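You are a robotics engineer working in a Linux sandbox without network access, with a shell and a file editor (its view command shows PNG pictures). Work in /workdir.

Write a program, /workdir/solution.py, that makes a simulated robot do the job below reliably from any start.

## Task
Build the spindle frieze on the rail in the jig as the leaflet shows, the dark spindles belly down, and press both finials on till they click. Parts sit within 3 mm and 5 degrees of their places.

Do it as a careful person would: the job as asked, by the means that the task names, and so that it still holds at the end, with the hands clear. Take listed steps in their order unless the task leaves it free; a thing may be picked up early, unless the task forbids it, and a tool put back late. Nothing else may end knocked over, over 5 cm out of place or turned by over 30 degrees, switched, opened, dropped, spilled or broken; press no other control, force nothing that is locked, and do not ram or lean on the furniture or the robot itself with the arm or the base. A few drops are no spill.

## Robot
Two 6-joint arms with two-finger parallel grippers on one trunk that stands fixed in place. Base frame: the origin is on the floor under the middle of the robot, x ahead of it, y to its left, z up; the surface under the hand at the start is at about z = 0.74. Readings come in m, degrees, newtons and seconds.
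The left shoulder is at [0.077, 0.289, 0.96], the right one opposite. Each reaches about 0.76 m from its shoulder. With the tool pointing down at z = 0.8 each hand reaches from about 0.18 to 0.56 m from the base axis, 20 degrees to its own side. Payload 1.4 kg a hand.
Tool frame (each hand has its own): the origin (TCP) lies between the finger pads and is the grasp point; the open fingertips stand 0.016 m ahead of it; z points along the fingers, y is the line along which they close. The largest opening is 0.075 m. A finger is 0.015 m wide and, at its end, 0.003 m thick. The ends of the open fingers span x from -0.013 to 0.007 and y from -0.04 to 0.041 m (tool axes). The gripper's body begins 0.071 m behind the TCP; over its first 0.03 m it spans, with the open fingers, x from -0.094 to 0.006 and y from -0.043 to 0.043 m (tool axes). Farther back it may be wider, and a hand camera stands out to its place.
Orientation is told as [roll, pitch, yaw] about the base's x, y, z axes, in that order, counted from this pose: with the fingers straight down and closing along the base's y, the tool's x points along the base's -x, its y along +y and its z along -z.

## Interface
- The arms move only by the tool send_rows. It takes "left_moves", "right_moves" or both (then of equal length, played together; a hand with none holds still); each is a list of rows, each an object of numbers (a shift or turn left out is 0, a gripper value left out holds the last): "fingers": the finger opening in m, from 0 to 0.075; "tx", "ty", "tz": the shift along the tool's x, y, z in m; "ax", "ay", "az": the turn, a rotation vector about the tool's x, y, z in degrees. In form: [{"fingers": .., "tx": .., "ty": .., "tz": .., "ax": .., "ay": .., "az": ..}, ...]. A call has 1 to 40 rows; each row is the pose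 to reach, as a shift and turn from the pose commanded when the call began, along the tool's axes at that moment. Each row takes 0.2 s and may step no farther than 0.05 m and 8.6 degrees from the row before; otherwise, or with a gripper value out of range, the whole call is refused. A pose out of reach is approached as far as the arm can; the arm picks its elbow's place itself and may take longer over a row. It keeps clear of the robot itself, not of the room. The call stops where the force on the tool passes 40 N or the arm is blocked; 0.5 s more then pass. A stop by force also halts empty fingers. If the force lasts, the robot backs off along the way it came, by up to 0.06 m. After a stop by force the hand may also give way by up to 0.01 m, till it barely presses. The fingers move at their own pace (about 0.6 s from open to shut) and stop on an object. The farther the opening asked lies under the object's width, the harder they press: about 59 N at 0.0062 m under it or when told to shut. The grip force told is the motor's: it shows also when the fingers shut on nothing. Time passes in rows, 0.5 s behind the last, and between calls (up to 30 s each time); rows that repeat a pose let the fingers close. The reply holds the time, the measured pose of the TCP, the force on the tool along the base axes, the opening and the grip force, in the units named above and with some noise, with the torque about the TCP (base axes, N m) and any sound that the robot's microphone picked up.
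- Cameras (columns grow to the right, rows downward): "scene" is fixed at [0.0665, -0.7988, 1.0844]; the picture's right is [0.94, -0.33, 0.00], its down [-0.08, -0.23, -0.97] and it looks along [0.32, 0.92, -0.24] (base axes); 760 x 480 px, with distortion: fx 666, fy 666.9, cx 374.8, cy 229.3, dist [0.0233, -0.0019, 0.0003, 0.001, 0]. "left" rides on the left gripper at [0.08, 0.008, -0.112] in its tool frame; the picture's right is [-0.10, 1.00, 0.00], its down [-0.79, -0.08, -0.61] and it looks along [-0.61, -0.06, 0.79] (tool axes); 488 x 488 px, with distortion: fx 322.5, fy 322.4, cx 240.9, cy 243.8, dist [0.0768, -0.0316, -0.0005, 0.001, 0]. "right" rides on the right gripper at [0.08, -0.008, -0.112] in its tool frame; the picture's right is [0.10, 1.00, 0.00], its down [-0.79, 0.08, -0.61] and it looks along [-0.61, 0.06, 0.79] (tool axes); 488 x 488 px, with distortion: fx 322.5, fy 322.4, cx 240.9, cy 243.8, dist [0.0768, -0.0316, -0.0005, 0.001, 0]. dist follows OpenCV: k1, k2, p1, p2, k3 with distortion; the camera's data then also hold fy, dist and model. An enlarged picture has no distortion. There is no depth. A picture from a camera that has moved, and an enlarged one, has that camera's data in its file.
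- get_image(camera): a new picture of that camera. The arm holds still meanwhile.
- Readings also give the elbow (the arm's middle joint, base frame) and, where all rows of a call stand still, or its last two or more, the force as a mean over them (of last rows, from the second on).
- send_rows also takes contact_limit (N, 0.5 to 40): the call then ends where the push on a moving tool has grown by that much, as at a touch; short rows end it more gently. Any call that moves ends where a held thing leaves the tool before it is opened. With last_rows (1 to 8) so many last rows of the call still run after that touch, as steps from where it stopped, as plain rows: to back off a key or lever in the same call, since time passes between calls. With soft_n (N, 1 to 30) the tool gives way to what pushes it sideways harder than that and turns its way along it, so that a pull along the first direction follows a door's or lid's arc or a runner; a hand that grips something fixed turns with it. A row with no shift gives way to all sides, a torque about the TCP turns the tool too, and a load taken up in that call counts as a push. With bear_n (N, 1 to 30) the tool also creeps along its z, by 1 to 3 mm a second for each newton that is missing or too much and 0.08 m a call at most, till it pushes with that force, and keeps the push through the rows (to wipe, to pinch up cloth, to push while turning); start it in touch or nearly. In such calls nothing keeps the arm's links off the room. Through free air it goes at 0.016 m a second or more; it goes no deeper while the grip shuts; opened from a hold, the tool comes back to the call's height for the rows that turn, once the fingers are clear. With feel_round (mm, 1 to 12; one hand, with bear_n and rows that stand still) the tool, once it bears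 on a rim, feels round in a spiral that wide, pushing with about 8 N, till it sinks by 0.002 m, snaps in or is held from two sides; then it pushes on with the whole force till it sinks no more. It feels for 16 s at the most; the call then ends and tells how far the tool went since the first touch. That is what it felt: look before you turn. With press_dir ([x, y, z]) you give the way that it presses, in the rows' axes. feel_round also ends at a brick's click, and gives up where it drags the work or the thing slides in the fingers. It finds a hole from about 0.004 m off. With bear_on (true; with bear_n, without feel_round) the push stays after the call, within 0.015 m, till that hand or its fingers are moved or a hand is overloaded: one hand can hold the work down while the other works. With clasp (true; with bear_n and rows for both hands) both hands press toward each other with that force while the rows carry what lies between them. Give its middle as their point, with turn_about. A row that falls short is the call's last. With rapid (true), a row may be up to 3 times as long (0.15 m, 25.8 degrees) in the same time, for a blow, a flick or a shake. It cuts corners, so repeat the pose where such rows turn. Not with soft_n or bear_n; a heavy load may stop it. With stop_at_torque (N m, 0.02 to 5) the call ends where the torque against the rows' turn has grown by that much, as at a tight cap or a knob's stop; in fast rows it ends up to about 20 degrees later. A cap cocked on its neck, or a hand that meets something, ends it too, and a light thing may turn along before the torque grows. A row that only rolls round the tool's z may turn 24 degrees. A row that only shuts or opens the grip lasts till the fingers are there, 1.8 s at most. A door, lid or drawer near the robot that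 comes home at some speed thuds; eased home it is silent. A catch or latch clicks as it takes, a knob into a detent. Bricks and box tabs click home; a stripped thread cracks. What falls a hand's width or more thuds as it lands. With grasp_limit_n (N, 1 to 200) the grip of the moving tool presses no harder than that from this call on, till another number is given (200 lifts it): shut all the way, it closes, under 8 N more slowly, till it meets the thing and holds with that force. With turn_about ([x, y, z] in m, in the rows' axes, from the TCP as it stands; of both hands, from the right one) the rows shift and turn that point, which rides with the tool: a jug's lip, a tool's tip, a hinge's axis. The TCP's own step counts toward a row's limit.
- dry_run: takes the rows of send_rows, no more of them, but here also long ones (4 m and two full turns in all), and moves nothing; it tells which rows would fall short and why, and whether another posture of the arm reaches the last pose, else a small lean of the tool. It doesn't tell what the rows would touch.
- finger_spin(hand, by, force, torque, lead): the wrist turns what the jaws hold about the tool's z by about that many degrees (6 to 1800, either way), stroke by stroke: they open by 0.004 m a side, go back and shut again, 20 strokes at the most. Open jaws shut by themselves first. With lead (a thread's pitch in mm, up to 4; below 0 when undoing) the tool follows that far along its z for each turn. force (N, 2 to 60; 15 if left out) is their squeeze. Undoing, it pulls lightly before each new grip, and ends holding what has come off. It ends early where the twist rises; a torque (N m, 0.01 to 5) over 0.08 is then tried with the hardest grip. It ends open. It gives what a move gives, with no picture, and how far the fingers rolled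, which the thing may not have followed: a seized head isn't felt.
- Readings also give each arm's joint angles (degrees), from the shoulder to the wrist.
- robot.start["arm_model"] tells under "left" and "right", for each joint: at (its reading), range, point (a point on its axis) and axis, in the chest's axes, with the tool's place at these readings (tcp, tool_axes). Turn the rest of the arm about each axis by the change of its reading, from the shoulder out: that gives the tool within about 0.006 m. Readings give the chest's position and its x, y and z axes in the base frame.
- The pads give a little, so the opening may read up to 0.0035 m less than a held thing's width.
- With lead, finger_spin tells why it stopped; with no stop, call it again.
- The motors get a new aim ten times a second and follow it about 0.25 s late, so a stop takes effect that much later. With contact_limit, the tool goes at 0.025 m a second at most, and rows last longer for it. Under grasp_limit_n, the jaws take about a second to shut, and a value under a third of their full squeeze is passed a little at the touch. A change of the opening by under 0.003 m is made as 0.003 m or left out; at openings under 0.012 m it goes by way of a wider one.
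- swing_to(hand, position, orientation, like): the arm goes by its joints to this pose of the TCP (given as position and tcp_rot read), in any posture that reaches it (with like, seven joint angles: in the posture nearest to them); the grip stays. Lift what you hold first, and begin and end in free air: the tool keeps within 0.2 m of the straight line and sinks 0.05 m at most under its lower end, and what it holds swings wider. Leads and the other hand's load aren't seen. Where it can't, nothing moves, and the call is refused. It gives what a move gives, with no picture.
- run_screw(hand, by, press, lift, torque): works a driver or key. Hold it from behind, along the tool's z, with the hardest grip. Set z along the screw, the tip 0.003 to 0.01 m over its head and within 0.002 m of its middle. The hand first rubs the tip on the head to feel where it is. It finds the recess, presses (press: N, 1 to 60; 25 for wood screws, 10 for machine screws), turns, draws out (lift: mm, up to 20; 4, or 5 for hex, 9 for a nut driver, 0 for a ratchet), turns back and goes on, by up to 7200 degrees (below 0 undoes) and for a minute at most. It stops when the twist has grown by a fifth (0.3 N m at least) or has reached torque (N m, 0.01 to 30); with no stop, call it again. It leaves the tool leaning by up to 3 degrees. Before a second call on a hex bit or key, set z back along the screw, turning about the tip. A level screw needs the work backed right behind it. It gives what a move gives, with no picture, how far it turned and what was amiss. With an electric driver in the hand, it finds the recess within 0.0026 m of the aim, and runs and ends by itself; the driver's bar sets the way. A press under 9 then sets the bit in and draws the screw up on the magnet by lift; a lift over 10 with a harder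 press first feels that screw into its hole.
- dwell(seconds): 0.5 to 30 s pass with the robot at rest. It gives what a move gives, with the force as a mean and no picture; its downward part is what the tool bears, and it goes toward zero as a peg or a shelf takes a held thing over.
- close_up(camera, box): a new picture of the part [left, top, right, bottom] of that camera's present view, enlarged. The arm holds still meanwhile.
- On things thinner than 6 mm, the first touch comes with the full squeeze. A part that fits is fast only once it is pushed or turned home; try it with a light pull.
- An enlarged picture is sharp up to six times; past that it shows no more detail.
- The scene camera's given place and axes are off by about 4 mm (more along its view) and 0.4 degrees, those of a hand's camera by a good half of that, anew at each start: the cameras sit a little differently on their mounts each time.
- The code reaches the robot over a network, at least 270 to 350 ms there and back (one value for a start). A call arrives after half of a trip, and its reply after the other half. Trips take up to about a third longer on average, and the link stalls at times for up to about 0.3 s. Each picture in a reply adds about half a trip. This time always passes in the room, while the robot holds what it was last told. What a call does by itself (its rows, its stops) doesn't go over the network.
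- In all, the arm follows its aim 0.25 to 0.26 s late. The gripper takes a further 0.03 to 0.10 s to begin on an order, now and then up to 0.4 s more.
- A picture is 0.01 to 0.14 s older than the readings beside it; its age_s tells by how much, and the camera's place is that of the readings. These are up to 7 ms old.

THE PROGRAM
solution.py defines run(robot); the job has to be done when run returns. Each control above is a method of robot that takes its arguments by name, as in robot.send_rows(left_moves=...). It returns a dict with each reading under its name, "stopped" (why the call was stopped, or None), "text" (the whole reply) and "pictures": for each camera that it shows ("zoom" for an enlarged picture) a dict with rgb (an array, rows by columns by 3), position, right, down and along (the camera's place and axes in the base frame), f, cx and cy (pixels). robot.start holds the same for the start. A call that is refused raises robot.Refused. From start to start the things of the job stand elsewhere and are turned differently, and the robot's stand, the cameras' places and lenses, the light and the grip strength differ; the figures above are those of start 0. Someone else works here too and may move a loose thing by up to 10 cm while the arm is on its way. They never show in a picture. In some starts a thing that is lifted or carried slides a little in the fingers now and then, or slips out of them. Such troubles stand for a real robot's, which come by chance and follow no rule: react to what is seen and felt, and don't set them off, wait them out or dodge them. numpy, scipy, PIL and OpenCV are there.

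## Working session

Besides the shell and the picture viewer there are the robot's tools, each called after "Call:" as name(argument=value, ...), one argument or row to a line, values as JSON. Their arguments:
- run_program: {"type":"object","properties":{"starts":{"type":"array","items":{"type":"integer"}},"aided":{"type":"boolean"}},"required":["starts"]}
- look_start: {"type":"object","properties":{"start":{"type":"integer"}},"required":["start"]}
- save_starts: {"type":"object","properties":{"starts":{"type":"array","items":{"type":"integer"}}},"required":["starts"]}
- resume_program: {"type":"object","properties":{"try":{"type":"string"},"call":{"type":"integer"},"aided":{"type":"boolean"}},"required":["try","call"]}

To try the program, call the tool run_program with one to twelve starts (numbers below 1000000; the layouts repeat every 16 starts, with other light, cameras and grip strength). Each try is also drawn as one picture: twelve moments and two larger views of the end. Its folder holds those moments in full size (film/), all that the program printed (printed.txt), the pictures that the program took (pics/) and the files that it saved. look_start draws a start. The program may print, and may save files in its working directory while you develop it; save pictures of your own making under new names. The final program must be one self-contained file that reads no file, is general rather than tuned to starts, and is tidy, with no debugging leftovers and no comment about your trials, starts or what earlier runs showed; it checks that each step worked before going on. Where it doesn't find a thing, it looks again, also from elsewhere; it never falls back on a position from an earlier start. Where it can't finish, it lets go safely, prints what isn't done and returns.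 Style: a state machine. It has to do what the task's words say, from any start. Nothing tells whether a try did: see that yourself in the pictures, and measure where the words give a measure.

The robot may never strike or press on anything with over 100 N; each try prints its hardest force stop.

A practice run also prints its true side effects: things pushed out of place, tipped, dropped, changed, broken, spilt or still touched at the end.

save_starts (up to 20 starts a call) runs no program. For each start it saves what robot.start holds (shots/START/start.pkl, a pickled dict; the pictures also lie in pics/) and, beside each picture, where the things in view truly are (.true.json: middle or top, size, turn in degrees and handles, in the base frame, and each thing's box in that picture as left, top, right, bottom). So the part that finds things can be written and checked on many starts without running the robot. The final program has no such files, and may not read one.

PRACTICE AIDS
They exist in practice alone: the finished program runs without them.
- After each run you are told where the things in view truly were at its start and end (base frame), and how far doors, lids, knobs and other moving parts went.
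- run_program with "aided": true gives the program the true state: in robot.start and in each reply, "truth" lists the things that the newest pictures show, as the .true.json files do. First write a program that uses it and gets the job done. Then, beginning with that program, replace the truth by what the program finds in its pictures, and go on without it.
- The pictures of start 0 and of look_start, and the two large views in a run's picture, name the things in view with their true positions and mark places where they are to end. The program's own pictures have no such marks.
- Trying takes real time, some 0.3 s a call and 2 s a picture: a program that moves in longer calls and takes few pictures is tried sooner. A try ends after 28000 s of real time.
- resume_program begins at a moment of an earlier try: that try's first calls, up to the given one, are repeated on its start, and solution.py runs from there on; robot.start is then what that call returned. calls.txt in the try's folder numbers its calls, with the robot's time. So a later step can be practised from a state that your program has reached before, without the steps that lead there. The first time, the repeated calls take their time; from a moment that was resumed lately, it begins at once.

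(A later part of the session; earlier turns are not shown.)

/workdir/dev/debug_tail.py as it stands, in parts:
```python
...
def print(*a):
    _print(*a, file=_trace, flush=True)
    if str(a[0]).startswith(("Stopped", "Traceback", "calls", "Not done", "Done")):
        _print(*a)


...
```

```bash
cd /workdir; sed -n 860,1300p solution.py
```

```text
class Grips:
    """Tool poses in a part's frame, by (spot, tilt) and by spin, and the cost of each (spot, tilt).

    A spot is a height on the part and a distance from its middle toward the hand, in mm.
    """

    def __init__(self, spots, spins, heading):
        height, back = np.repeat(spots, len(TILTS), axis=0).T
        self.tilts = np.tile(TILTS, len(spots))
        poses = pose(np.c_[-back, 0 * back, height] * MM, pointing(self.tilts, 0)) @ place(0, 0, -PAD)
        self.poses = spins @ (spun(heading * DEG) @ poses)[:, None]
        tilt = self.tilts / DEG
        self.costs = (0.5 * np.abs(tilt - 15) + np.maximum(tilt - 30, 0) * (height + 20) / 100
                      + 0.2 * np.abs(height[0] - height) + 0.3 * np.abs(back))


class Kind:
    """How a kind of part is gripped and put in (mm).

    Its width between the pads; the spots to hold it by; how many turns about its
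    upright leave it the same; how deep it goes into its seat; the points that have
    to meet the seat; and how far it stands proud until it is pressed.
    A part with several depths meets something at each of them, the deepest first.
    """

    def __init__(self, width, spots, turns, depths, tips, proud=0, heading=0):
        self.depths = np.array(depths) * MM
        self.width, self.depth, self.proud, self.round = width * MM, self.depths[0], proud * MM, turns > 4
        self.opening, self.tips = self.width + 17 * MM, np.array(tips) * MM
        self.spins = spun(np.arange(turns) * 2 * np.pi / turns)
        self.grips = Grips(spots, self.spins, heading)

    def nearest_spin(self, T, like):
        """The pose T, turned as the part's shape allows to match another pose best."""
        turning = T[:3, :3].T @ like[:3, :3]
        angle = np.arctan2(turning[1, 0] - turning[0, 1], turning[0, 0] + turning[1, 1])
        share = 2 * np.pi / len(self.spins)
        return T @ spun(angle if self.round else share * np.round(angle / share))

    def misfit(self, part, T):
        """How far a part is from the pose T: sideways and upward at its worst tip, and its lean."""
        T = self.nearest_spin(T, part.T)
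        off = apply(part.T, self.tips) - apply(T, self.tips)
        return length(off[:, :2]).max(), off[np.abs(off[:, 2]).argmax(), 2], length(twist_between(part.T, T)[3:])


SPINDLE = Kind(19, [(87, 0)], 24, [11], [(0, 0, -11)])
KINDS = {"ball spindle": SPINDLE, "vase spindle": SPINDLE,
         "post": Kind(28, [(80, 0), (68, 0), (55, 0)], 4, [13], [(7, 7, -11), (-7, -7, -11)]),
         "finial": Kind(25, [(15, 0), (18, 0)], 24, [12], [(0, 0, 0)], proud=2),
         "top rail": Kind(36, [(14, 0), (17, 0), (15, 15), (15, 30), (15, 45), (15, -30)], 2, [34, 22],
                          [(0, MORTISE, 0), (0, -MORTISE, 0)], heading=90)}
TURNING_GRIPS = Grips([(15, 60), (15, -60)], KINDS["top rail"].spins, 90)      # these leave room for a second hand


def clearance(poses, skin, obstacles, horizon=25 * MM):
    """The least room to spare round the skin, for each obstacle and each pose."""
    points, room = skin
    world = (points @ poses[:, :3, :3].transpose(0, 2, 1) + poses[:, None, :3, 3]).reshape(-1, 3)
    return np.array([(body.distance(world, horizon).reshape(len(poses), -1) - room).min(axis=1) for body in obstacles])


def pose_cost(arm, stages, skin, obstacles, least_room=2.5 * DEG, least_spare=0.0):
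    """Cost of bringing the hand to each pose of the first stage and on through the others (inf: can't)."""
    first = stages[0]
    heading = np.arctan2(-first[:, 0, 1], first[:, 1, 1]) - arm.chain.bearing(first[:, :3, 3])
    cost = 0.08 * np.abs(np.angle(np.exp(1j * heading))) / DEG
    cost[cost > 10] = np.inf
    room, spare = np.full(len(first), np.inf), np.full(len(first), np.inf)
    for poses in stages:
        live = np.isfinite(cost) & (room > least_room) & (spare > least_spare)
        if live.any():
            room[live] = np.minimum(room[live], arm.reach(poses[live])[1])
            live &= room > least_room
        if live.any():
            spare[live] = np.minimum(spare[live], clearance(poses[live], skin, obstacles).min(axis=0))
    cost += 2 * np.maximum(6 - room / DEG, 0) + 3 * np.maximum(2 - spare / MM, 0)
    return np.where((room > least_room) & (spare > least_spare), cost, np.inf)


def grip_stages(tools, kind):
    return [tools, shifted(tools, (kind.depth + HOVER) * UP), tools @ pose(-STAND_OFF * UP)]


def best_grips(arm, name, T, grips, obstacles):
    """For each (spot, tilt): the cheapest tool pose to grip a part that has the pose T, and its cost."""
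    kind, tools = KINDS[name], T @ grips.poses
    cost = pose_cost(arm, grip_stages(tools.reshape(-1, 4, 4), kind), arm.skin(kind.opening),
                     obstacles + [make(name, T)]).reshape(tools.shape[:2])
    return tools[np.arange(len(tools)), cost.argmin(axis=1)], cost.min(axis=1)


def route(arm, goal, obstacles, rng):
    """Poses to pass through on a free way to the goal; None if no way is found."""
    start, skin = arm.tool(), arm.skin()
    ends = np.array([start, goal])
    end_spare, end_room = clearance(ends, skin, obstacles), arm.reach(ends)[1]
    if end_room[1] < 0:
        return None
    ways = [ends]
    for size in np.linspace(0.3, 1.6, 240):
        twists = size * rng.normal([-0.03, 0, 0.05, 0, -0.1, 0], [0.04, 0.04, 0.05, 0, 0.15, 0], (2, 6))
        vias = moved(ends, twists)[rng.permutation([True, rng.random() < 0.6])]
        ways.append(np.array([start, *vias, goal]))
    steps = [length(twist_between(way[:-1], way[1:]) * [1, 1, 1, 0.15, 0.15, 0.15]) for way in ways]
    for k in np.argsort([legs.sum() + 0.03 * len(legs) for legs in steps]):
        way = ways[k]
        path = np.concatenate([glide(A, B, np.linspace(0, 1, int(size / 0.012) + 2))
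                               for A, B, size in zip(way[:-1], way[1:], steps[k])])
        growth = 0.15 * np.maximum(length(path[:, None, :3, 3] - ends[:, :3, 3]) - 0.03, 0)
        needed = np.minimum(12 * MM, (end_spare[:, None] - 1.5 * MM + growth).min(axis=2))
        if (clearance(path, skin, obstacles) >= needed).all() and arm.reach(path)[1].min() >= min(DEG, *end_room):
            return list(way[1:])
    return None


def meeting(giver, taker, grip, obstacles, rng, count=150):
    """Cost and tool pose at which the giver holds its load out so that the taker reaches a grip on it."""
    opening = KINDS[giver.load.name].opening
    stages = giver.hold @ grip @ pose(np.outer([0, -STAND_OFF], UP))
    if clearance(stages, taker.skin(opening), [hand_body(giver, np.eye(4))]).min() < 6 * MM:
        return np.inf, None
    # The hands lie about alike on both sides of the robot's middle plane.
    across = unit(UP - stages[0][:3, 2]) * -giver.sign
    along = unit(np.cross(across, [1, 0, 0]))
    axes = (turn(rng.normal(0, 6 * DEG, (count, 3))) @ turn(np.outer(rng.uniform(-np.pi, np.pi, count), [0, 1, 0]))
            @ np.array([np.cross(across, along), across, along]))
    tools = pose(rng.uniform((0.28, -0.05, 0.93), (0.42, 0.05, 1.12), (count, 3)), axes)
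    points, room = giver.skin()
    cost = (pose_cost(giver, [tools, tools @ pose(-STAND_OFF * UP)], (points, room + 15 * MM), obstacles, 6 * DEG)
            + pose_cost(taker, [tools @ stage for stage in stages], taker.skin(opening), obstacles, 6 * DEG)
            + 0.1 * length(twist_between(giver.tool(), tools)[:, 3:]) / DEG)
    return cost.min(), tools[cost.argmin()]


def raking(arm, point, stroke, obstacles, rng, count=600):
    """Cost and tool pose at which the shut fingers' tips are at a point and can make a stroke from there."""
    lean = rng.uniform(-1, 1, (count, 3)) * [10 * DEG, 40 * DEG, 0]
    axes = turn(lean) @ pointing(np.zeros(count), rng.uniform(-110, 110, count) * DEG)
    tools = pose(point, axes) @ place(0, 0, -FINGER[0, 0])
    stages = [shifted(tools, along * stroke + height * UP) for along in (0, 1) for height in (3 * MM, STAND_OFF)]
    cost = pose_cost(arm, stages, arm.skin(0), obstacles, least_spare=-2 * MM) + 0.3 * length(lean) / DEG
    return cost.min(), tools[cost.argmin()]


def viewpoint(arm, point, obstacles, distance=0.26, lean=10, side=0):
    """A tool pose whose camera has the point in the free part of its picture; None if there is none."""
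    tilt, swing, far = (a.ravel() for a in np.meshgrid(TILTS[:13], np.radians(np.arange(-75, 76, 15)), [1, 1.2, 1.45]))
    axes = pointing(tilt, arm.chain.bearing(point) + swing)
    rays = axes @ arm.mount[:3, :3] @ unit(np.array([0, -0.4, 1])) * (far * distance)[:, None]
    tools = pose(point - rays - axes @ arm.mount[:3, 3], axes)
    cost = pose_cost(arm, [tools, tools @ pose(15 * MM * UP)], arm.skin(), obstacles)
    cost += 0.4 * np.abs(tilt / DEG - lean) + 0.15 * np.abs(swing / DEG - side) + 30 * (far - 1)
    others = [body for body in obstacles if body.distance(point[None], 0.01)[0] > 5 * MM]
    cost += 30 * (first_hit(others, point, -rays)[0] < 1)
    return tools[cost.argmin()] if np.isfinite(cost.min()) else None


# ---------------------------------------------------------------- what is where

def keep_out(T, *box):
    return Body("keep out", [Box(*box)], T=T)


class Bench:
    """The bench as the robot knows it, and the ways of looking at it."""

    def __init__(self, arms, rng):
        self.arms, self.rng = arms, rng
        self.stand = Body("stand", [Box(270, 900, 500, 865, x=35)]
                          + [Box(130, 130, 865, 1150, x=55, y=y) for y in (300, -300)])
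        self.T, self.fixed, self.zones = None, [], []
        self.parts, self.settled = [], []       # settled parts stand in a hole, so their place is exact

    def set_frame(self, T):
        self.T = T
        self.fixed = [make(name, T) for name in ("table", "jig", "racks")]
        leaflet = T @ place(72, 0, 0) @ pose(axes=turn([0, 33 * DEG, 0]))
        self.zones = [keep_out(T, 800, 2000, -30, 0, 210, -660), keep_out(leaflet, 100, 680, 0, 330, 50, 0),
                      keep_out(T, 600, 300, 0, 90, 100, -580), keep_out(T, 600, 300, 0, 500, 100, 720)]

    def other(self, arm):
        return self.arms[1 - self.arms.index(arm)]

    def bodies(self, arm):
        """All that the arm's camera may see, the other hand included."""
        other = self.other(arm)
        return self.fixed + self.parts + [self.stand, hand_body(other, other.tool())]

    def obstacles(self, arm, but=None):
        return [body for body in self.bodies(arm) + self.zones if body is not arm.load and body is not but]

    def lasting_obstacles(self, arm, but=None):
        """Those that are still there when the other hand is taken away."""
        return [body for body in self.obstacles(arm, but) if body.name != "hand"]

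    def look(self, arm, touching=False):
        """Takes a picture and places its camera by the fixed things in it."""
        view = arm.picture()
        self.place_camera(view, touching)
        return view

    def place_camera(self, view, touching=False, slack=0.0):
        """Fits a view's camera to the things whose place is exact; returns whether that worked."""
        arm = view.arm
        predicted, load = view.T.copy(), arm.load
        if load is not None:
            load.T = arm.tool() @ arm.hold
        cov = 2 * arm.camera_doubt() + (spread(4, 1) if touching else spread(0.5 + slack / MM, 0.1 + slack * 60))
        edges, information = fit(view, self.bodies(arm), self.fixed[1:] + self.settled, view, cov, self.rng)
        share, count = edges.support()
        view.placed = share > 0.6 and count >= 40
        if not view.placed:
            view.T = predicted
        elif not touching and not slack:
            arm.learn(view, information, cov)
        if load is not None:
            load.T = view.T @ inverse(arm.mount) @ arm.hold
        return view.placed

    def locate(self, view, part, cov):
        """Fits a part to a picture; returns how well it matches, from 0 to 1."""
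        bodies = [body for body in self.bodies(view.arm) if body is not part] + [part]
        edges, _ = fit(view, bodies, [part], part, cov, self.rng)
        share, count = edges.support()
        lies = part.T[2, 3] < TABLE_HEIGHT + 60 * MM and all(arm.load is not part for arm in self.arms)
        if part.name == "top rail" and lies:    # its mortises tell how it lies lengthwise; on its side, its ends
            ends = edges.outer & (np.abs(unit(edges.local[:, 1] - edges.local[:, 0])[:, 1]) < 0.5)
            marks, shown = edges.support(edges.kind == HOLE if abs(part.T[2, 2]) > 0.7 else ends)
            if shown >= 8 or part not in self.parts:
                share = min(share, marks * min(1.0, shown / 5) + 0.2)
        return share * min(1.0, count / 24)

    def best_fit(self, view, part, options, least):
        """Fits a part from several starts, each a pose, a covariance and a bonus; keeps the best if it is good."""
        best, before = (least, part.T), part.T
        for part.T, cov, bonus in options:
            score = self.locate(view, part, cov)
            if score > least:
                best = max(best, (score + bonus, part.T), key=lambda match: match[0])
        part.T = best[1]
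        return best[0] if part.T is not before else 0.0

    def wrong_side(self, view, rail):
        """Whether the top rail shows the camera its other broad face than thought; the underside has round holes."""
        eye = view.T[:3, 3]
        top = apply(inverse(rail.T), eye)[2] > 0
        lines = apply(rail.T, np.array([[(x, y, TOP_RAIL_HEIGHT * top) for y in range(-115, 116)]
                                        for x in (0, -10, 10)]) * MM)
        rays = lines[0] - eye
        uv = view.pixels(lines.reshape(-1, 3)).reshape(3, -1, 2)
        others = [body for body in self.bodies(view.arm) if body is not rail]
        seen = view.shows(uv[0]) & (np.abs(unit(rays) @ rail.T[:3, 2]) > 0.35) & (first_hit(others, eye, rays)[0] > 1)
        if seen.sum() < 70:
            return False
        light = view.sample(view.smooth, uv).mean(axis=2)[:, seen]
        return (np.mean(light[0] < 0.6 * light[1:].min(axis=0)) > 0.05) == top

    def follow_load(self, arm, eye, touching):
        """Looks with one arm's camera where the part in a hand truly is; returns whether that worked."""
        view, part = self.look(eye, touching), arm.load
        tool = view.T @ inverse(arm.mount) if eye is arm else arm.tool()
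        lever = carried_over(part.T[:3, 3] - apply(tool, PAD * MM * UP))
        hand = spread(0.1, 0.05) if eye is arm else spread(1.5, 0.3)
        firm, swung = (lever @ (hand + spread([shift, 0.5, shift], [0.5, swing, 0.5], tool[:3, :3])) @ lever.T
                       for shift, swing in ((0.5, 0.6), (2, 5)))
        slid = shifted(part.T, -5 * MM * UP), swung + spread([0, 0, 7], 0), 0
        seen = self.best_fit(view, part, [(part.T, firm, 0.03), slid], 0.55)
        arm.hold = inverse(tool) @ part.T
        return seen > 0 and view.placed

    def free(self, part):
        """Whether no other known part takes up the place of this one."""
        middle = apply(part.T, part.skin.mean(axis=0))[None]
        return all(other.distance(middle, 0.01)[0] > 4 * MM for other in self.parts if other is not part)

    def may_rest(self, part):
        """Whether a part could rest where it is thought to be: over the table and inside nothing else."""
        table, *furniture = self.fixed
        points = apply(part.T, part.skin)
        foot = np.r_[points.mean(axis=0)[:2], TABLE_HEIGHT]
        return (self.free(part) and table.distance(foot[None], 0.01)[0] < 5 * MM
                and all(body.distance(points, 0.01).min() > -4 * MM for body in furniture))

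    def forget(self, part):
        self.parts = [other for other in self.parts if other is not part]
        self.settled = [other for other in self.settled if other is not part]

    def settle(self, part, T):
        self.forget(part)
        part.T = T
        self.parts.append(part)
        self.settled.append(part)

    def guesses(self, view, name, roll):
        """Poses, each with its covariance, at which a picture may show a finial, or the top rail with this roll."""
        shape = make(name, resting(roll) if name == "top rail" else None)
        height = apply(shape.T, shape.skin)[:, 2].max()
        plan = laid_flat(view, TABLE_HEIGHT + 0.7 * height, self.bodies(view.arm)[1:])
        plan[(FLOOR_PLAN - self.T[:2, 3]) @ self.T[:2, 0] < FRONT_EDGE * MM] = 0
        if name == "finial":
            places = [spot(plan, [shape], [0])[0][1]]
            places += [self.T @ place(x, -RACK_Y, RACK_TOP) for x in range(-135, 130, 14)]
            return [(T, spread([7, 8, 0.2], 0.1)) for T in places]
        places = [T for _, T in spot(plan, [shape], np.radians(np.arange(-90, 90, 3)))[:2]]
        return [(T @ shape.T, spread([4, 12, 0.2], [0.1, 0.1, 1.5], T[:3, :3])) for T in places]

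    def discover(self, view, name):
        """Looks in a picture for a finial or top rail that isn't known yet, and returns it or None."""
        best, found = 0.78, None
        for roll in ROLLS if name == "top rail" else (0,):
            for T, cov in self.guesses(view, name, roll):
                part = make(name, T)
                if view.shows(view.pixels(T[:3, 3]))[0] and self.free(part):
                    score = self.locate(view, part, cov)
                    if score > best and self.may_rest(part):
                        best, found = score, part
            if found is not None and roll == 0:
                break
        if found is not None:
            self.parts.append(found)
            if name == "top rail" and self.wrong_side(view, found):
                found.T = found.T @ rolled(180)
        return found

    def find_frame(self, arm):
        """Finds the jig and the racks in a picture taken from where the arm is."""
        self.fixed = []
        view = arm.picture()
        plan = laid_flat(view, TABLE_HEIGHT + 25 * MM, [self.stand])
        for _, T in spot(plan, [make("jig"), make("racks")], np.radians(np.arange(-20, 21, 2)))[:2]:
            self.set_frame(T)
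            view.T = arm.tool() @ arm.mount
            if self.place_camera(view, slack=8 * MM):
                seen, read = view.T @ inverse(arm.mount), arm.tool()
                # The wrist's roll is read too coarsely to tell a small turn of the bench.
                yaw = turn_vector(T[:3, :3])[2] + twist_between(seen, read)[5]
                yaw = np.sign(yaw) * max(abs(yaw) - 6 * DEG, 0.0)
                tool_on_bench = (inverse(T) @ seen)[:3, 3]
                origin = read[:3, 3] - turn(yaw * UP) @ tool_on_bench
                self.set_frame(pose((origin[0], origin[1], TABLE_HEIGHT), turn(yaw * UP)))
                view.T = arm.tool() @ arm.mount
                return self.place_camera(view)
        return False


# ---------------------------------------------------------------- the job

TRIES = 10                  # grips that one seat may cost
PRESSES = 3                 # hard presses after which a finial that stays silent is left alone
PRESS_LIMIT = 32            # N


class Stuck(Exception):
    """The job can't go on."""


class Seat:
    """A place of the frieze, the part that is in it, and whether that part is home."""

    def __init__(self, name, y, z):
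        self.name, self.offset = name, place(0, y, z)
        self.part, self.done, self.silent = None, False, False
        self.tries = self.presses = 0

    def __str__(self):
        return f"{self.name} at {self.offset[1, 3] / MM:+.0f} mm along the rail"


def leaflet_order():
    """The seats in the leaflet's order; within a step, the one farthest from the rack comes first."""
    top = RAIL_TOP + SHAFT
    return ([Seat("ball spindle", y, RAIL_TOP) for y in HOLES[::-2]]
            + [Seat("vase spindle", y, RAIL_TOP) for y in HOLES[-2::-2]]
            + [Seat("post", y, RAIL_TOP) for y in (MORTISE, -MORTISE)] + [Seat("top rail", 0, top)]
            + [Seat("finial", y, top + TOP_RAIL_HEIGHT) for y in (MORTISE, -MORTISE)])


class Job:
    """The state machine: each state is a method that returns the next state, or None at the end.

    start       survey > take_stock > choose
    each seat   choose > plan > approach > close > lift > carry > align > lower > release > check > choose
    a finial    choose > plan_press > approach > close > press > release > check > choose
    rail fell   choose > plan_turn > approach > close > lift > meet > approach > close > hand_over > take_back
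    trouble     take_back > carry;  dropped or rake > missing > hunt > choose;  give_up > finish
    end         choose > inspect > choose > finish > report
    """

    def __init__(self, robot):
        self.robot, self.rng = robot, np.random.default_rng(1)
        self.arms = [Arm(robot, "left"), Arm(robot, "right")]
        self.bench = Bench(self.arms, self.rng)
        self.seats = leaflet_order()
        self.seat = self.part = None            # the seat being worked on and the part meant for it
        self.arm = self.eye = None              # the arm that works and the arm whose camera guides it
        self.grip = self.origin = self.goal = None
        self.last_seen = {}                     # where a part of each name went missing
        self.misses = 0                         # failed tries to lower the held part in
        self.inspected = self.returning = False

    def run(self, state):
        while state is not None:
            try:
                state = state()
            except (Stuck, self.robot.Refused, ValueError, cv2.error) as trouble:
                print("Stopped:", trouble)
                state = self.give_up if state not in (self.give_up, self.finish) else self.report

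    # ---- moving and looking

    def travel(self, arm, goal, opening=None):
        """Takes a hand to a pose on a free way; returns whether it got there."""
        for _ in range(3):
            way = route(arm, goal, self.bench.obstacles(arm), self.rng)
            if way is None:
                continue
            arm.send(way, step=0.03 if arm.load is None else 0.02, fingers=opening)
            if arm.load is not None and not arm.holds():
                return False
            miss = twist_between(arm.tool(), goal)
            if length(miss[:3]) < 6 * MM and length(miss[3:]) < 3 * DEG:
                return True
        return False

    def park(self, arm):
        """Takes a hand up and to its own side, unless it holds something."""
        home = pose((0.28, 0.36 * arm.sign, 1.02), pointing(8 * DEG, 0))
        if arm.load is None and length(arm.tool()[:3, 3] - home[:3, 3]) > 0.02 and not self.travel(arm, home):
            raise Stuck(f"the {arm.side} hand can't be taken out of the way")

    def back_off(self, arm):
        """Opens a hand and draws it back along its fingers."""
        arm.load = None
        arm.set_fingers(KINDS[self.part.name].opening)
        arm.send([arm.tool() @ pose(-STAND_OFF * UP)], step=0.015)

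    def view_of(self, point, arm=None, **wishes):
        """A picture of a point from a good place, by the nearer arm unless one is named; None if that fails."""
        if arm is None:
```

```bash
cd /workdir; sed -n 1300,1810p solution.py
```

```text
        if arm is None:
            arm = min(self.arms, key=lambda arm: length(point - arm.chain.points[0]))
            self.park(self.bench.other(arm))
        target = viewpoint(arm, point, self.bench.obstacles(arm), **wishes)
        if target is None or not self.travel(arm, target):
            return None
        view = self.bench.look(arm)
        return view if view.placed else None

    def on_bench(self, x, y, z):
        return apply(self.bench.T, np.array([x, y, z]) * MM)

    def spare(self, name):
        """The known parts of this name that are in no seat."""
        taken = [seat.part for seat in self.seats]
        return [part for part in self.bench.parts if part.name == name and part not in taken]

    def is_at(self, part, T, views):
        """Fits a part to each view near the pose T; returns how far it stands above it (inf: askew; None: gone)."""
        kind, heights = KINDS[part.name], []
        options = [(T, spread([0.7, 0.7, 1.5], 0.5), 0.05), (T, spread([2, 2, 6], 2), 0)]
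        if kind is SPINDLE:                     # a knock can leave it leaning in its hole
            options.append((T, spread(0.7, [8, 8, 0.5]), 0.02))
        for view in views:
            if view is None or not self.bench.best_fit(view, part, options, 0.65):
                return None
            aside, up, lean = kind.misfit(part, T)
            if aside > 2.5 * MM or lean > 3 * DEG:
                return np.inf
            heights.append(up)
        return max(heights)

    def examine(self, part, T):
        """Like is_at, with pictures taken for the purpose from up to three sides."""
        ends = KINDS[part.name].tips if part.name == "top rail" else [part.skin.mean(axis=0)]
        verdict = None
        for side in (0, 35, -35):
            views = (self.view_of(point, distance=0.22, lean=30, side=side) for point in apply(T, ends))
            height = self.is_at(part, T, views)
            if height == np.inf:
                verdict = height
            elif height is not None:
                return height
        return verdict

    def slots(self, name):
        """The places in the racks for spindles or for posts."""
        xs, y = (POST_SLOTS, -RACK_Y) if name == "post" else (SPINDLE_SLOTS, RACK_Y)
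        return [self.bench.T @ place(x, y, RACK_TOP) for x in xs]

    def open_holes(self, name):
        """The places on the bottom rail that take such a part and have none yet."""
        return [self.bench.T @ seat.offset for seat in self.seats
                if seat.part is None and KINDS[seat.name] is KINDS[name]]

    def read_holes(self, places, name):
        """Finds out which part like the named one stands the right way up at each place; returns those found."""
        bench, found = self.bench, []
        names = [other for other, kind in KINDS.items() if kind is KINDS[name]]
        unknown = [slot for slot in (make(name, T) for T in places) if bench.free(slot)]
        bench.parts += unknown
        for side in (45, 20, -30, 45, 0, 60):
            if not unknown:
                break
            middle = np.mean([slot.T[:3, 3] for slot in unknown[:3]], axis=0) + 50 * MM * UP
            view = self.view_of(middle, distance=0.27, lean=15, side=np.sign(middle[1]) * side)
            for slot in list(unknown) if view is not None else []:
                bench.forget(slot)
                scores = [bench.locate(view, make(other, slot.T), spread(0.6, 0.4)) for other in names]
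                if max(scores) > 0.7:
                    found.append(make(names[int(np.argmax(scores))]))
                    bench.settle(found[-1], slot.T)
                    unknown.remove(slot)
                else:
                    bench.parts.append(slot)
        for slot in unknown:
            bench.forget(slot)
        return found

    # ---- states: finding things

    def survey(self):
        """Finds the jig."""
        left, right = self.arms
        for arm, x, y in ((left, 0.36, 0.10), (right, 0.36, -0.10), (left, 0.30, 0.05), (right, 0.40, -0.15)):
            self.park(self.bench.other(arm))
            if self.travel(arm, pose((x, y, 1.02), pointing(10 * DEG, 0)), WIDE_OPEN) and self.bench.find_frame(arm):
                return self.take_stock
        raise Stuck("the jig wasn't found")

    def take_stock(self):
        """Finds the parts where the kit lays them out."""
        left, right = self.arms
        for arm, name in ((left, "ball spindle"), (right, "post")):
            self.park(self.bench.other(arm))
            self.view_of(self.on_bench(0, arm.sign * RACK_Y / 2, 30), arm, distance=0.33)
            self.read_holes(self.slots(name), name)
        view = self.view_of(self.on_bench(*LAID_OUT["finial"]), right, distance=0.22, side=-30)
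        while view is not None and len(self.spare("finial")) < 2 and self.bench.discover(view, "finial"):
            pass
        view = self.view_of(self.on_bench(*LAID_OUT["top rail"]), distance=0.36, lean=0)
        if view is not None:
            self.bench.discover(view, "top rail")
        return self.choose

    def hunt(self):
        """Searches for a part that isn't where it was: in the holes that fit it, or all over the bench."""
        name = self.seat.name
        if name not in LAID_OUT:
            if self.read_holes(self.open_holes(name), name) + self.read_holes(self.slots(name), name):
                return self.choose
            raise Stuck(f"no {name} stands in a rack or on the bottom rail")
        near = self.last_seen.get(name, self.on_bench(*LAID_OUT[name]))
        points = [self.on_bench(x, y, 20) for x in (-130, 20) for y in (-330, -200, -70, 70, 200, 330)]
        points.sort(key=lambda point: length(point - near))
        for point in [np.r_[near[:2], points[0][2]]] + points:
            view = self.view_of(point, distance=0.36 if name == "top rail" else 0.26, lean=0)
            if view is not None and self.bench.discover(view, name):
                return self.choose
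        raise Stuck(f"no {name} was found")

    def missing(self):
        """Gives up the idea of where the part is."""
        self.last_seen[self.part.name] = self.part.T[:3, 3]
        self.bench.forget(self.part)
        self.seat.part = None
        return self.hunt

    # ---- states: deciding

    def choose(self):
        """Takes the next open seat and a part for it."""
        self.seat = seat = next((seat for seat in self.seats if not seat.done), None)
        if seat is None or seat.name == "top rail":
            if not self.inspected:
                return self.inspect
            if seat is None:
                return self.finish
        if seat.tries >= TRIES:
            raise Stuck(f"the {seat} doesn't go in")
        if seat.part is not None:
            self.part = seat.part
            return self.plan_press
        spare = self.spare(seat.name)
        if not spare:
            return self.hunt
        if self.part not in spare:              # one that stands in the seat already, else the nearest
            target = (self.bench.T @ seat.offset)[:3, 3]
            self.part = min(spare, key=lambda part: (length(part.T[:3, 3] - target) > 0.02, part.T[0, 3]))
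        return self.plan_turn if fallen(self.part.T) else self.plan

    def grips_at(self, T, grips):
        """For each arm, its best grips on the part where that has the pose T; after a failure others get a chance."""
        found = []
        for arm in self.arms:
            tools, cost = best_grips(arm, self.part.name, T, grips, self.bench.lasting_obstacles(arm, but=self.part))
            found.append((tools, cost + 4 * max(self.seat.tries - 2, 0) * self.rng.random(len(cost))))
        return found

    def set_down_costs(self, arm, tools):
        """What it costs an arm to set the part down with its tool at each of these poses."""
        kind, obstacles = KINDS[self.part.name], self.bench.lasting_obstacles(arm, but=self.part)
        return pose_cost(arm, grip_stages(tools, kind), arm.skin(kind.opening), obstacles, 0.3 * DEG, -3 * MM)

    def stopovers(self):
        """Places where the part may be set down for a new grip."""
        bench, part, name = self.bench, self.part, self.part.name
        if name == "top rail":
            spots = [bench.T @ place(x, y, 0) for x in (OPEN_X, OPEN_X - 30) for y in (-45, 0, 45)]
        elif name == "finial":
            spots = [bench.T @ place(x, y, 0) for x in (-80, -130) for y in (-120, -40, 40)]
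        else:
            spots = [T for T in self.open_holes(name) if not np.allclose(T, bench.T @ self.seat.offset)]
        return [T for T in spots if all(other.distance(apply(T, part.skin), 0.02).min() > 12 * MM
                                        for other in bench.parts if other is not part)]

    def plan(self):
        """Chooses the hand and its grip, and whether the part goes straight to its seat or by a stopover."""
        part, seat, grips = self.part, self.bench.T @ self.seat.offset, KINDS[self.part.name].grips
        self.seat.tries += 1

        def leg(source, target):
            cost = np.array([a[1] + b[1] + grips.costs for a, b in zip(source, target)])
            hand, grip = np.unravel_index(cost.argmin(), cost.shape)
            return cost.min(), self.arms[hand], source[hand][0][grip]

        here, there = self.grips_at(part.T, grips), self.grips_at(seat, grips)
        cost, self.arm, tool = leg(here, there)
        self.goal = seat
        for T in self.stopovers() if cost > 30 else []:
            between = self.grips_at(T, grips)
            first, second = leg(here, between), leg(between, there)
            if 20 + first[0] * 0.5 + second[0] < cost:
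                cost, self.arm, tool, self.goal = 20 + first[0] * 0.5 + second[0], first[1], first[2], T
        if not np.isfinite(cost):
            return self.rake
        self.grip = inverse(part.T) @ tool
        return self.approach

    def choose_grip(self, T, grips, tilt):
        """Chooses the hand and the grip nearest to a tilt for the part at the pose T; returns whether there is one."""
        self.seat.tries += 1
        options = self.grips_at(T, grips)
        cost = np.array([cost + np.abs(grips.tilts / DEG - tilt) for _, cost in options])
        hand, grip = np.unravel_index(cost.argmin(), cost.shape)
        self.arm, self.grip = self.arms[hand], inverse(self.part.T) @ options[hand][0][grip]
        self.goal = self.bench.T @ self.seat.offset
        return np.isfinite(cost.min())

    def plan_press(self):
        """Chooses the grip that puts the wrist most nearly over the part, since a soft wrist gives sideways."""
        if not self.choose_grip(self.part.T, KINDS[self.part.name].grips, 11):
            raise Stuck(f"no hand can press the {self.seat}")
        return self.approach

    def plan_turn(self):
        """Chooses a grip on whichever side of an overturned top rail is up."""
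        upright = max((self.part.T @ rolled(roll) for roll in (90, 180, 270)), key=lambda T: T[2, 2])
        return self.approach if self.choose_grip(upright, TURNING_GRIPS, 0) else self.rake

    # ---- states: handling a part

    def approach(self):
        """Brings the open fingers round the part."""
        arm, part, bench = self.arm, self.part, self.bench
        kind, settled, offered = KINDS[part.name], part in bench.settled, bench.other(arm).load is part
        self.park(bench.other(arm))
        if not self.travel(arm, part.T @ self.grip @ pose(-STAND_OFF * UP), kind.opening):
            return self.meet if offered else self.choose
        for step in range(6):
            view, before = bench.look(arm), part.T
            doubt = (spread(6, 2) if offered else spread(0.5, 0.6) if settled
                     else spread([3, 3, 0.3], [0.2, 0.2, 1.5]))
            if not bench.best_fit(view, part, [(part.T, doubt, 0)], 0.6) and step == 0:
                return self.meet if offered else self.missing
            if settled:
                part.T = before
            elif part.name == "top rail" and step == 0 and bench.wrong_side(view, part):
                part.T, self.grip = part.T @ rolled(180), rolled(180) @ self.grip
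            miss = twist_between(arm.tool(), part.T @ self.grip)[:3]
            if length(miss) < (1.2 + 0.2 * step) * MM and abs(miss @ arm.tool()[:3, 1]) < (0.6 + 0.2 * step) * MM:
                return self.close
            arm.send([part.T @ self.grip], step=0.015)
        self.back_off(arm)
        return self.meet if offered else self.choose

    def close(self):
        """Shuts the fingers and checks that they hold the part."""
        arm, part = self.arm, self.part
        hold, offered = inverse(arm.tool()) @ part.T, self.bench.other(arm).load is part
        for listener in self.arms:
            listener.clicked = False
        if not arm.grasp(TOP_RAIL_HEIGHT * MM if abs(hold[1, 2]) > 0.7 else KINDS[part.name].width):
            self.back_off(arm)
            return self.meet if offered else self.missing
        if part is self.seat.part:
            return self.press
        if part in self.bench.settled:
            self.bench.settled.remove(part)
        arm.load, arm.hold, self.returning = part, hold, False
        if offered:
            return self.hand_over
        self.origin = part.T
        return self.lift

    def lift(self):
        """Draws the part straight up; one that stays behind is put down for a better grip."""
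        arm, depth = self.arm, KINDS[self.part.name].depth
        arm.send([shifted(arm.tool(), (depth + HOVER) * UP)], step=0.008)
        if not arm.holds():
            return self.dropped
        self.bench.follow_load(arm, arm, False)
        if self.part.T[2, 3] - self.origin[2, 3] < depth + 2 * MM:
            return self.take_back
        return self.meet if fallen(self.part.T) else self.carry

    def meet(self):
        """Holds the overturned top rail out to the other hand: its top if that can be reached, else its underside."""
        bench = self.bench
        self.arm = giver = next(arm for arm in self.arms if arm.load is not None)
        taker, obstacles = bench.other(giver), bench.lasting_obstacles(giver)
        self.park(taker)
        self.seat.tries += 1
        spots = np.array([T @ spin for T in self.stopovers() for spin in KINDS[self.part.name].spins])
        for roll in (0, 180) if self.seat.tries < TRIES and len(spots) else ():
            options = []
            for grip in TURNING_GRIPS.poses[TURNING_GRIPS.tilts == 0].reshape(-1, 4, 4):
                landings = self.set_down_costs(taker, spots @ grip)
                cost, tool = meeting(giver, taker, rolled(roll) @ grip, obstacles, self.rng)
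                options.append((cost + landings.min(), tool, grip, spots[landings.argmin()]))
            cost, tool, grip, spot = min(options, key=lambda option: option[0])
            if np.isfinite(cost) and giver.holds() and self.travel(giver, tool):
                self.arm, self.grip, self.goal = taker, rolled(roll) @ grip, spot @ rolled(roll)
                return self.approach
        return self.take_back

    def hand_over(self):
        """Leaves the top rail to the hand that has just grasped it, which is to lay it on the table."""
        arm = self.arm
        self.back_off(self.bench.other(arm))
        arm.hold, self.origin = inverse(self.grip), self.goal
        self.bench.follow_load(arm, arm, False)
        return self.take_back

    def rake(self):
        """Hooks the fingertips behind a top rail that no hand can grip where it lies, and draws it into the open."""
        bench, part = self.bench, self.part
        points = apply(inverse(bench.T) @ part.T, part.skin) / MM
        (x, y, _), top = points.mean(axis=0), points[:, 2].max()
        if part.name != "top rail" or x > 0 or top > 60:
            raise Stuck(f"no hand can take the {part.name} to its place")
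        way, half_width = np.sign(OPEN_X - x), 19 if top < 30 else 13
        behind = self.on_bench(x - way * (half_width + 8), y, top)
        stroke = bench.T[:3, 0] * way * np.clip(abs(OPEN_X - x) + 8, 25, 40) * MM
        options = [(*raking(arm, behind, stroke, bench.lasting_obstacles(arm, but=part), self.rng), arm)
                   for arm in self.arms]
        cost, tool, arm = min(options, key=lambda option: option[0])
        if not np.isfinite(cost):
            raise Stuck("no hand can get at the top rail")
        self.park(bench.other(arm))
        if self.travel(arm, shifted(tool, STAND_OFF * UP), 0):
            for height in (HOVER, 4 * MM):
                bench.look(arm)
                arm.send([shifted(tool, height * UP)], step=0.01)
            hooked = shifted(tool, -6 * MM * UP)
            arm.send([hooked, shifted(hooked, stroke)], step=0.005, contact_limit=25)
            arm.send([shifted(arm.tool(), STAND_OFF * UP)], step=0.015)
        return self.missing

    def carry(self):
        """Brings the part over its goal: first up, then across, so that it is near the frieze only briefly."""
        arm, kind = self.arm, KINDS[self.part.name]
        self.park(self.bench.other(arm))
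        goals = self.goal @ kind.spins
        tools = goals @ inverse(arm.hold)
        cost = self.set_down_costs(arm, tools)
        for k in np.argsort(cost)[:min(2, np.isfinite(cost).sum())]:
            over = shifted(tools[k], (kind.depth + HOVER) * UP)
            rise = over[2, 3] - arm.tool()[2, 3]
            if rise > 0.05:
                self.travel(arm, shifted(arm.tool(), rise * UP))
            if arm.holds() and self.travel(arm, over):
                self.goal, self.eye, self.misses = goals[k], arm, 0
                return self.align
            if not arm.holds():
                return self.dropped
        return self.take_back

    def take_back(self):
        """Makes the place where the held part came from its goal, so that it can be gripped anew."""
        self.arm.hold_still()
        if not self.arm.holds():
            return self.dropped
        if self.returning:
            raise Stuck(f"the {self.part.name} can't be put back")
        self.goal, self.returning = self.origin, True
        return self.carry

    def follow(self, touching=False):
        """Measures the held part; where its own hand sees too little, the other hand's camera is fetched."""
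        arm, bench = self.arm, self.bench
        if (self.eye is not arm or self.part.name != "top rail") and bench.follow_load(arm, self.eye, touching):
            return True
        other = bench.other(arm)
        tips = apply(self.goal, KINDS[self.part.name].tips) + 15 * MM * UP
        tip = tips[np.argmax(tips[:, 1] * other.sign)]
        for side in np.roll([0, 30, -30], -self.misses):
            if self.view_of(tip, other, distance=0.2, lean=35, side=side) and bench.follow_load(arm, other, touching):
                self.eye = other
                return True
        return False

    def align(self):
        """Lines the part up just over its goal."""
        arm, part = self.arm, self.part
        kind = KINDS[part.name]
        for depth in kind.depths:
            over = shifted(self.goal, (depth + 4 * MM) * UP)
            for step in range(7):
                if not arm.holds():
                    return self.dropped
                if not self.follow():
                    return self.take_back
                aside, up, lean = kind.misfit(part, over)
                if aside < (0.7 + 0.2 * step) * MM and abs(up) < 3 * MM and lean < 1 * DEG:
                    break
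                arm.send([kind.nearest_spin(over, part.T) @ inverse(arm.hold)], step=0.005)
        return self.lower

    def lower(self):
        """Lets the part down step by step; where it sticks, it is lifted and lined up anew."""
        arm, part = self.arm, self.part
        kind = KINDS[part.name]
        nudge = self.rng.normal(0, [1.2 * MM, 1.2 * MM, 0, 0, 0, 0.3 * DEG]) * (self.misses > 1)
        goal = moved(kind.nearest_spin(self.goal, part.T), nudge)
        for aim in np.linspace(kind.depths[-1] - 5 * MM, kind.proud - 1.5 * MM, 1 + len(kind.depths)):
            arm.send([shifted(goal, aim * UP) @ inverse(arm.hold)], step=0.003, contact_limit=20)
            if not arm.holds():
                return self.dropped
            self.follow(touching=True)
            if kind.misfit(part, goal)[1] > max(aim + 4.2 * MM, 5 * MM):
                arm.send([shifted(goal, (kind.depth + 6 * MM) * UP) @ inverse(arm.hold)], step=0.005)
                self.eye, self.misses = arm, self.misses + 1
                return self.align if self.misses < 6 else self.take_back
        return self.release

    def release(self):
        """Lets go of the part."""
        self.back_off(self.arm)
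        return self.check

    def dropped(self):
        """The part has left the fingers; unless it fell into its goal, it has to be found anew."""
        self.back_off(self.arm)
        near = length(self.part.T[:3, 3] - self.goal[:3, 3]) < 0.06
        self.inspected = False
        return self.check if near else self.missing

    def press(self):
        """Pushes the gripped finial straight down, harder and harder, until it clicks."""
        arm = self.arm
        rest, idle = arm.read, arm.force[2]
        for _ in range(20):
            arm.bear_down(rest, 3 * MM)
            if arm.clicked or arm.reply["stopped"] or arm.force[2] - idle > PRESS_LIMIT or not arm.holds():
                break
        arm.ease_off()
        self.seat.presses += 1
        return self.release

    # ---- states: checking and ending

    def check(self):
        """Looks whether the part that was let go stands at its goal."""
        part, seat, bench = self.part, self.seat, self.bench
        kind, self.inspected = KINDS[part.name], False
        bench.settled = [other for other in bench.settled if other is not part]
        height = None if part.name == "top rail" else self.is_at(part, self.goal, [bench.look(self.arm)])
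        if height is None or height > kind.proud + 1.5 * MM:
            height = self.examine(part, self.goal)
        if height is None:
            return self.missing
        if height > kind.proud + 1.5 * MM:
            seat.part = None
        elif length(self.goal[:3, 3] - (bench.T @ seat.offset)[:3, 3]) < MM:
            seat.silent = kind.proud > 0 and not any(arm.clicked for arm in self.arms)
            seat.part, seat.done = part, not seat.silent or seat.presses >= PRESSES
            bench.settle(part, shifted(self.goal, (0 if seat.done else kind.proud) * UP))
        elif part.name not in LAID_OUT:
            bench.settle(part, self.goal)
        return self.choose

    def inspect(self):
        """Looks over all that is built, and reopens a seat whose part isn't home any more."""
        bench = self.bench
        doubtful = [seat for seat in self.seats if seat.done]
        for y in (-90, 90):
            view = self.view_of(self.on_bench(0, y, 100), distance=0.3, lean=30)
            for seat in list(doubtful):
                T = seat.part.T
                height, seat.part.T = self.is_at(seat.part, T, [view]), T
                if height is not None and height < 1.5 * MM:
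                    doubtful.remove(seat)
        for seat in doubtful:
            part, T = seat.part, seat.part.T
            bench.settled.remove(part)
            height = self.examine(part, T)
            if height is not None and height < 1.5 * MM:
                bench.settle(part, T)
                continue
            seat.part, seat.done = None, False
            if height is None:
                self.last_seen[part.name] = T[:3, 3]
                bench.forget(part)
        self.inspected = True
        return self.choose

    def give_up(self):
        """Sets down what a hand still holds."""
        for arm in self.arms:
            if arm.load is not None:
                depth = KINDS[arm.load.name].depth
                self.park(self.bench.other(arm))
                self.travel(arm, shifted(self.origin @ inverse(arm.hold), (depth + HOVER) * UP))
                height = arm.load.T[2, 3] - self.origin[2, 3]
                arm.send([shifted(arm.tool(), -height * UP)], step=0.004, contact_limit=12)
                self.back_off(arm)
        return self.finish

    def finish(self):
        """Takes both hands clear."""
        for arm in self.arms:
            self.park(arm)
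        return self.report

    def report(self):
        """Tells what isn't done."""
        open_seats = [f"{seat} (no click was heard)" if seat.silent else str(seat)
                      for seat in self.seats if seat.silent or not seat.done]
        print("Not done: " + "; ".join(open_seats) if open_seats else "Done: the frieze is built.")


def run(robot):
    job = Job(robot)
    job.run(job.survey)
```

```bash
cd /workdir; cat > dev/unused.py <<'P'
import ast, re, collections
src=open('/workdir/solution.py').read()
t=ast.parse(src)
words=collections.Counter(re.findall(r'[A-Za-z_][A-Za-z_0-9]*', src))
loads=collections.Counter()
for n in ast.walk(t):
    if isinstance(n,ast.Name) and isinstance(n.ctx,ast.Load): loads[n.id]+=1
    if isinstance(n,ast.Attribute) and isinstance(n.ctx,ast.Load): loads[n.attr]+=1
for n in ast.walk(t):
    if isinstance(n,(ast.FunctionDef,ast.ClassDef)) and not loads[n.name] and not n.name.startswith('__'): print('def unused',n.name,n.lineno)
    if isinstance(n,ast.Name) and isinstance(n.ctx,ast.Store) and not loads[n.id] and n.id!='_': print('name unused',n.id,n.lineno)
    if isinstance(n,ast.Attribute) and isinstance(n.ctx,ast.Store) and not loads[n.attr]: print('attr unused',n.attr,n.lineno)
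for f in ast.walk(t):
    if isinstance(f,ast.FunctionDef):
        l={n.id for n in ast.walk(f) if isinstance(n,ast.Name) and isinstance(n.ctx,ast.Load)}
        for n in ast.walk(f):
            if isinstance(n,ast.Name) and isinstance(n.ctx,ast.Store) and n.id not in l and n.id!='_': print('local unused',f.name,n.id,n.lineno)
        for a in f.args.args:
            if a.arg not in l and a.arg!='self': print('arg unused',f.name,a.arg)
print(max(len(l) for l in src.splitlines()), [w for w in ('truth','open(','pickle','debug','DEBUG','time.sleep') if w in src])
P
python3 dev/unused.py; cp solution.py solution_final_v2.py.txt; md5sum solution.py
```

```text
120 []
f14c66fef3e4b7b8300422e993fe9283  solution.py
```

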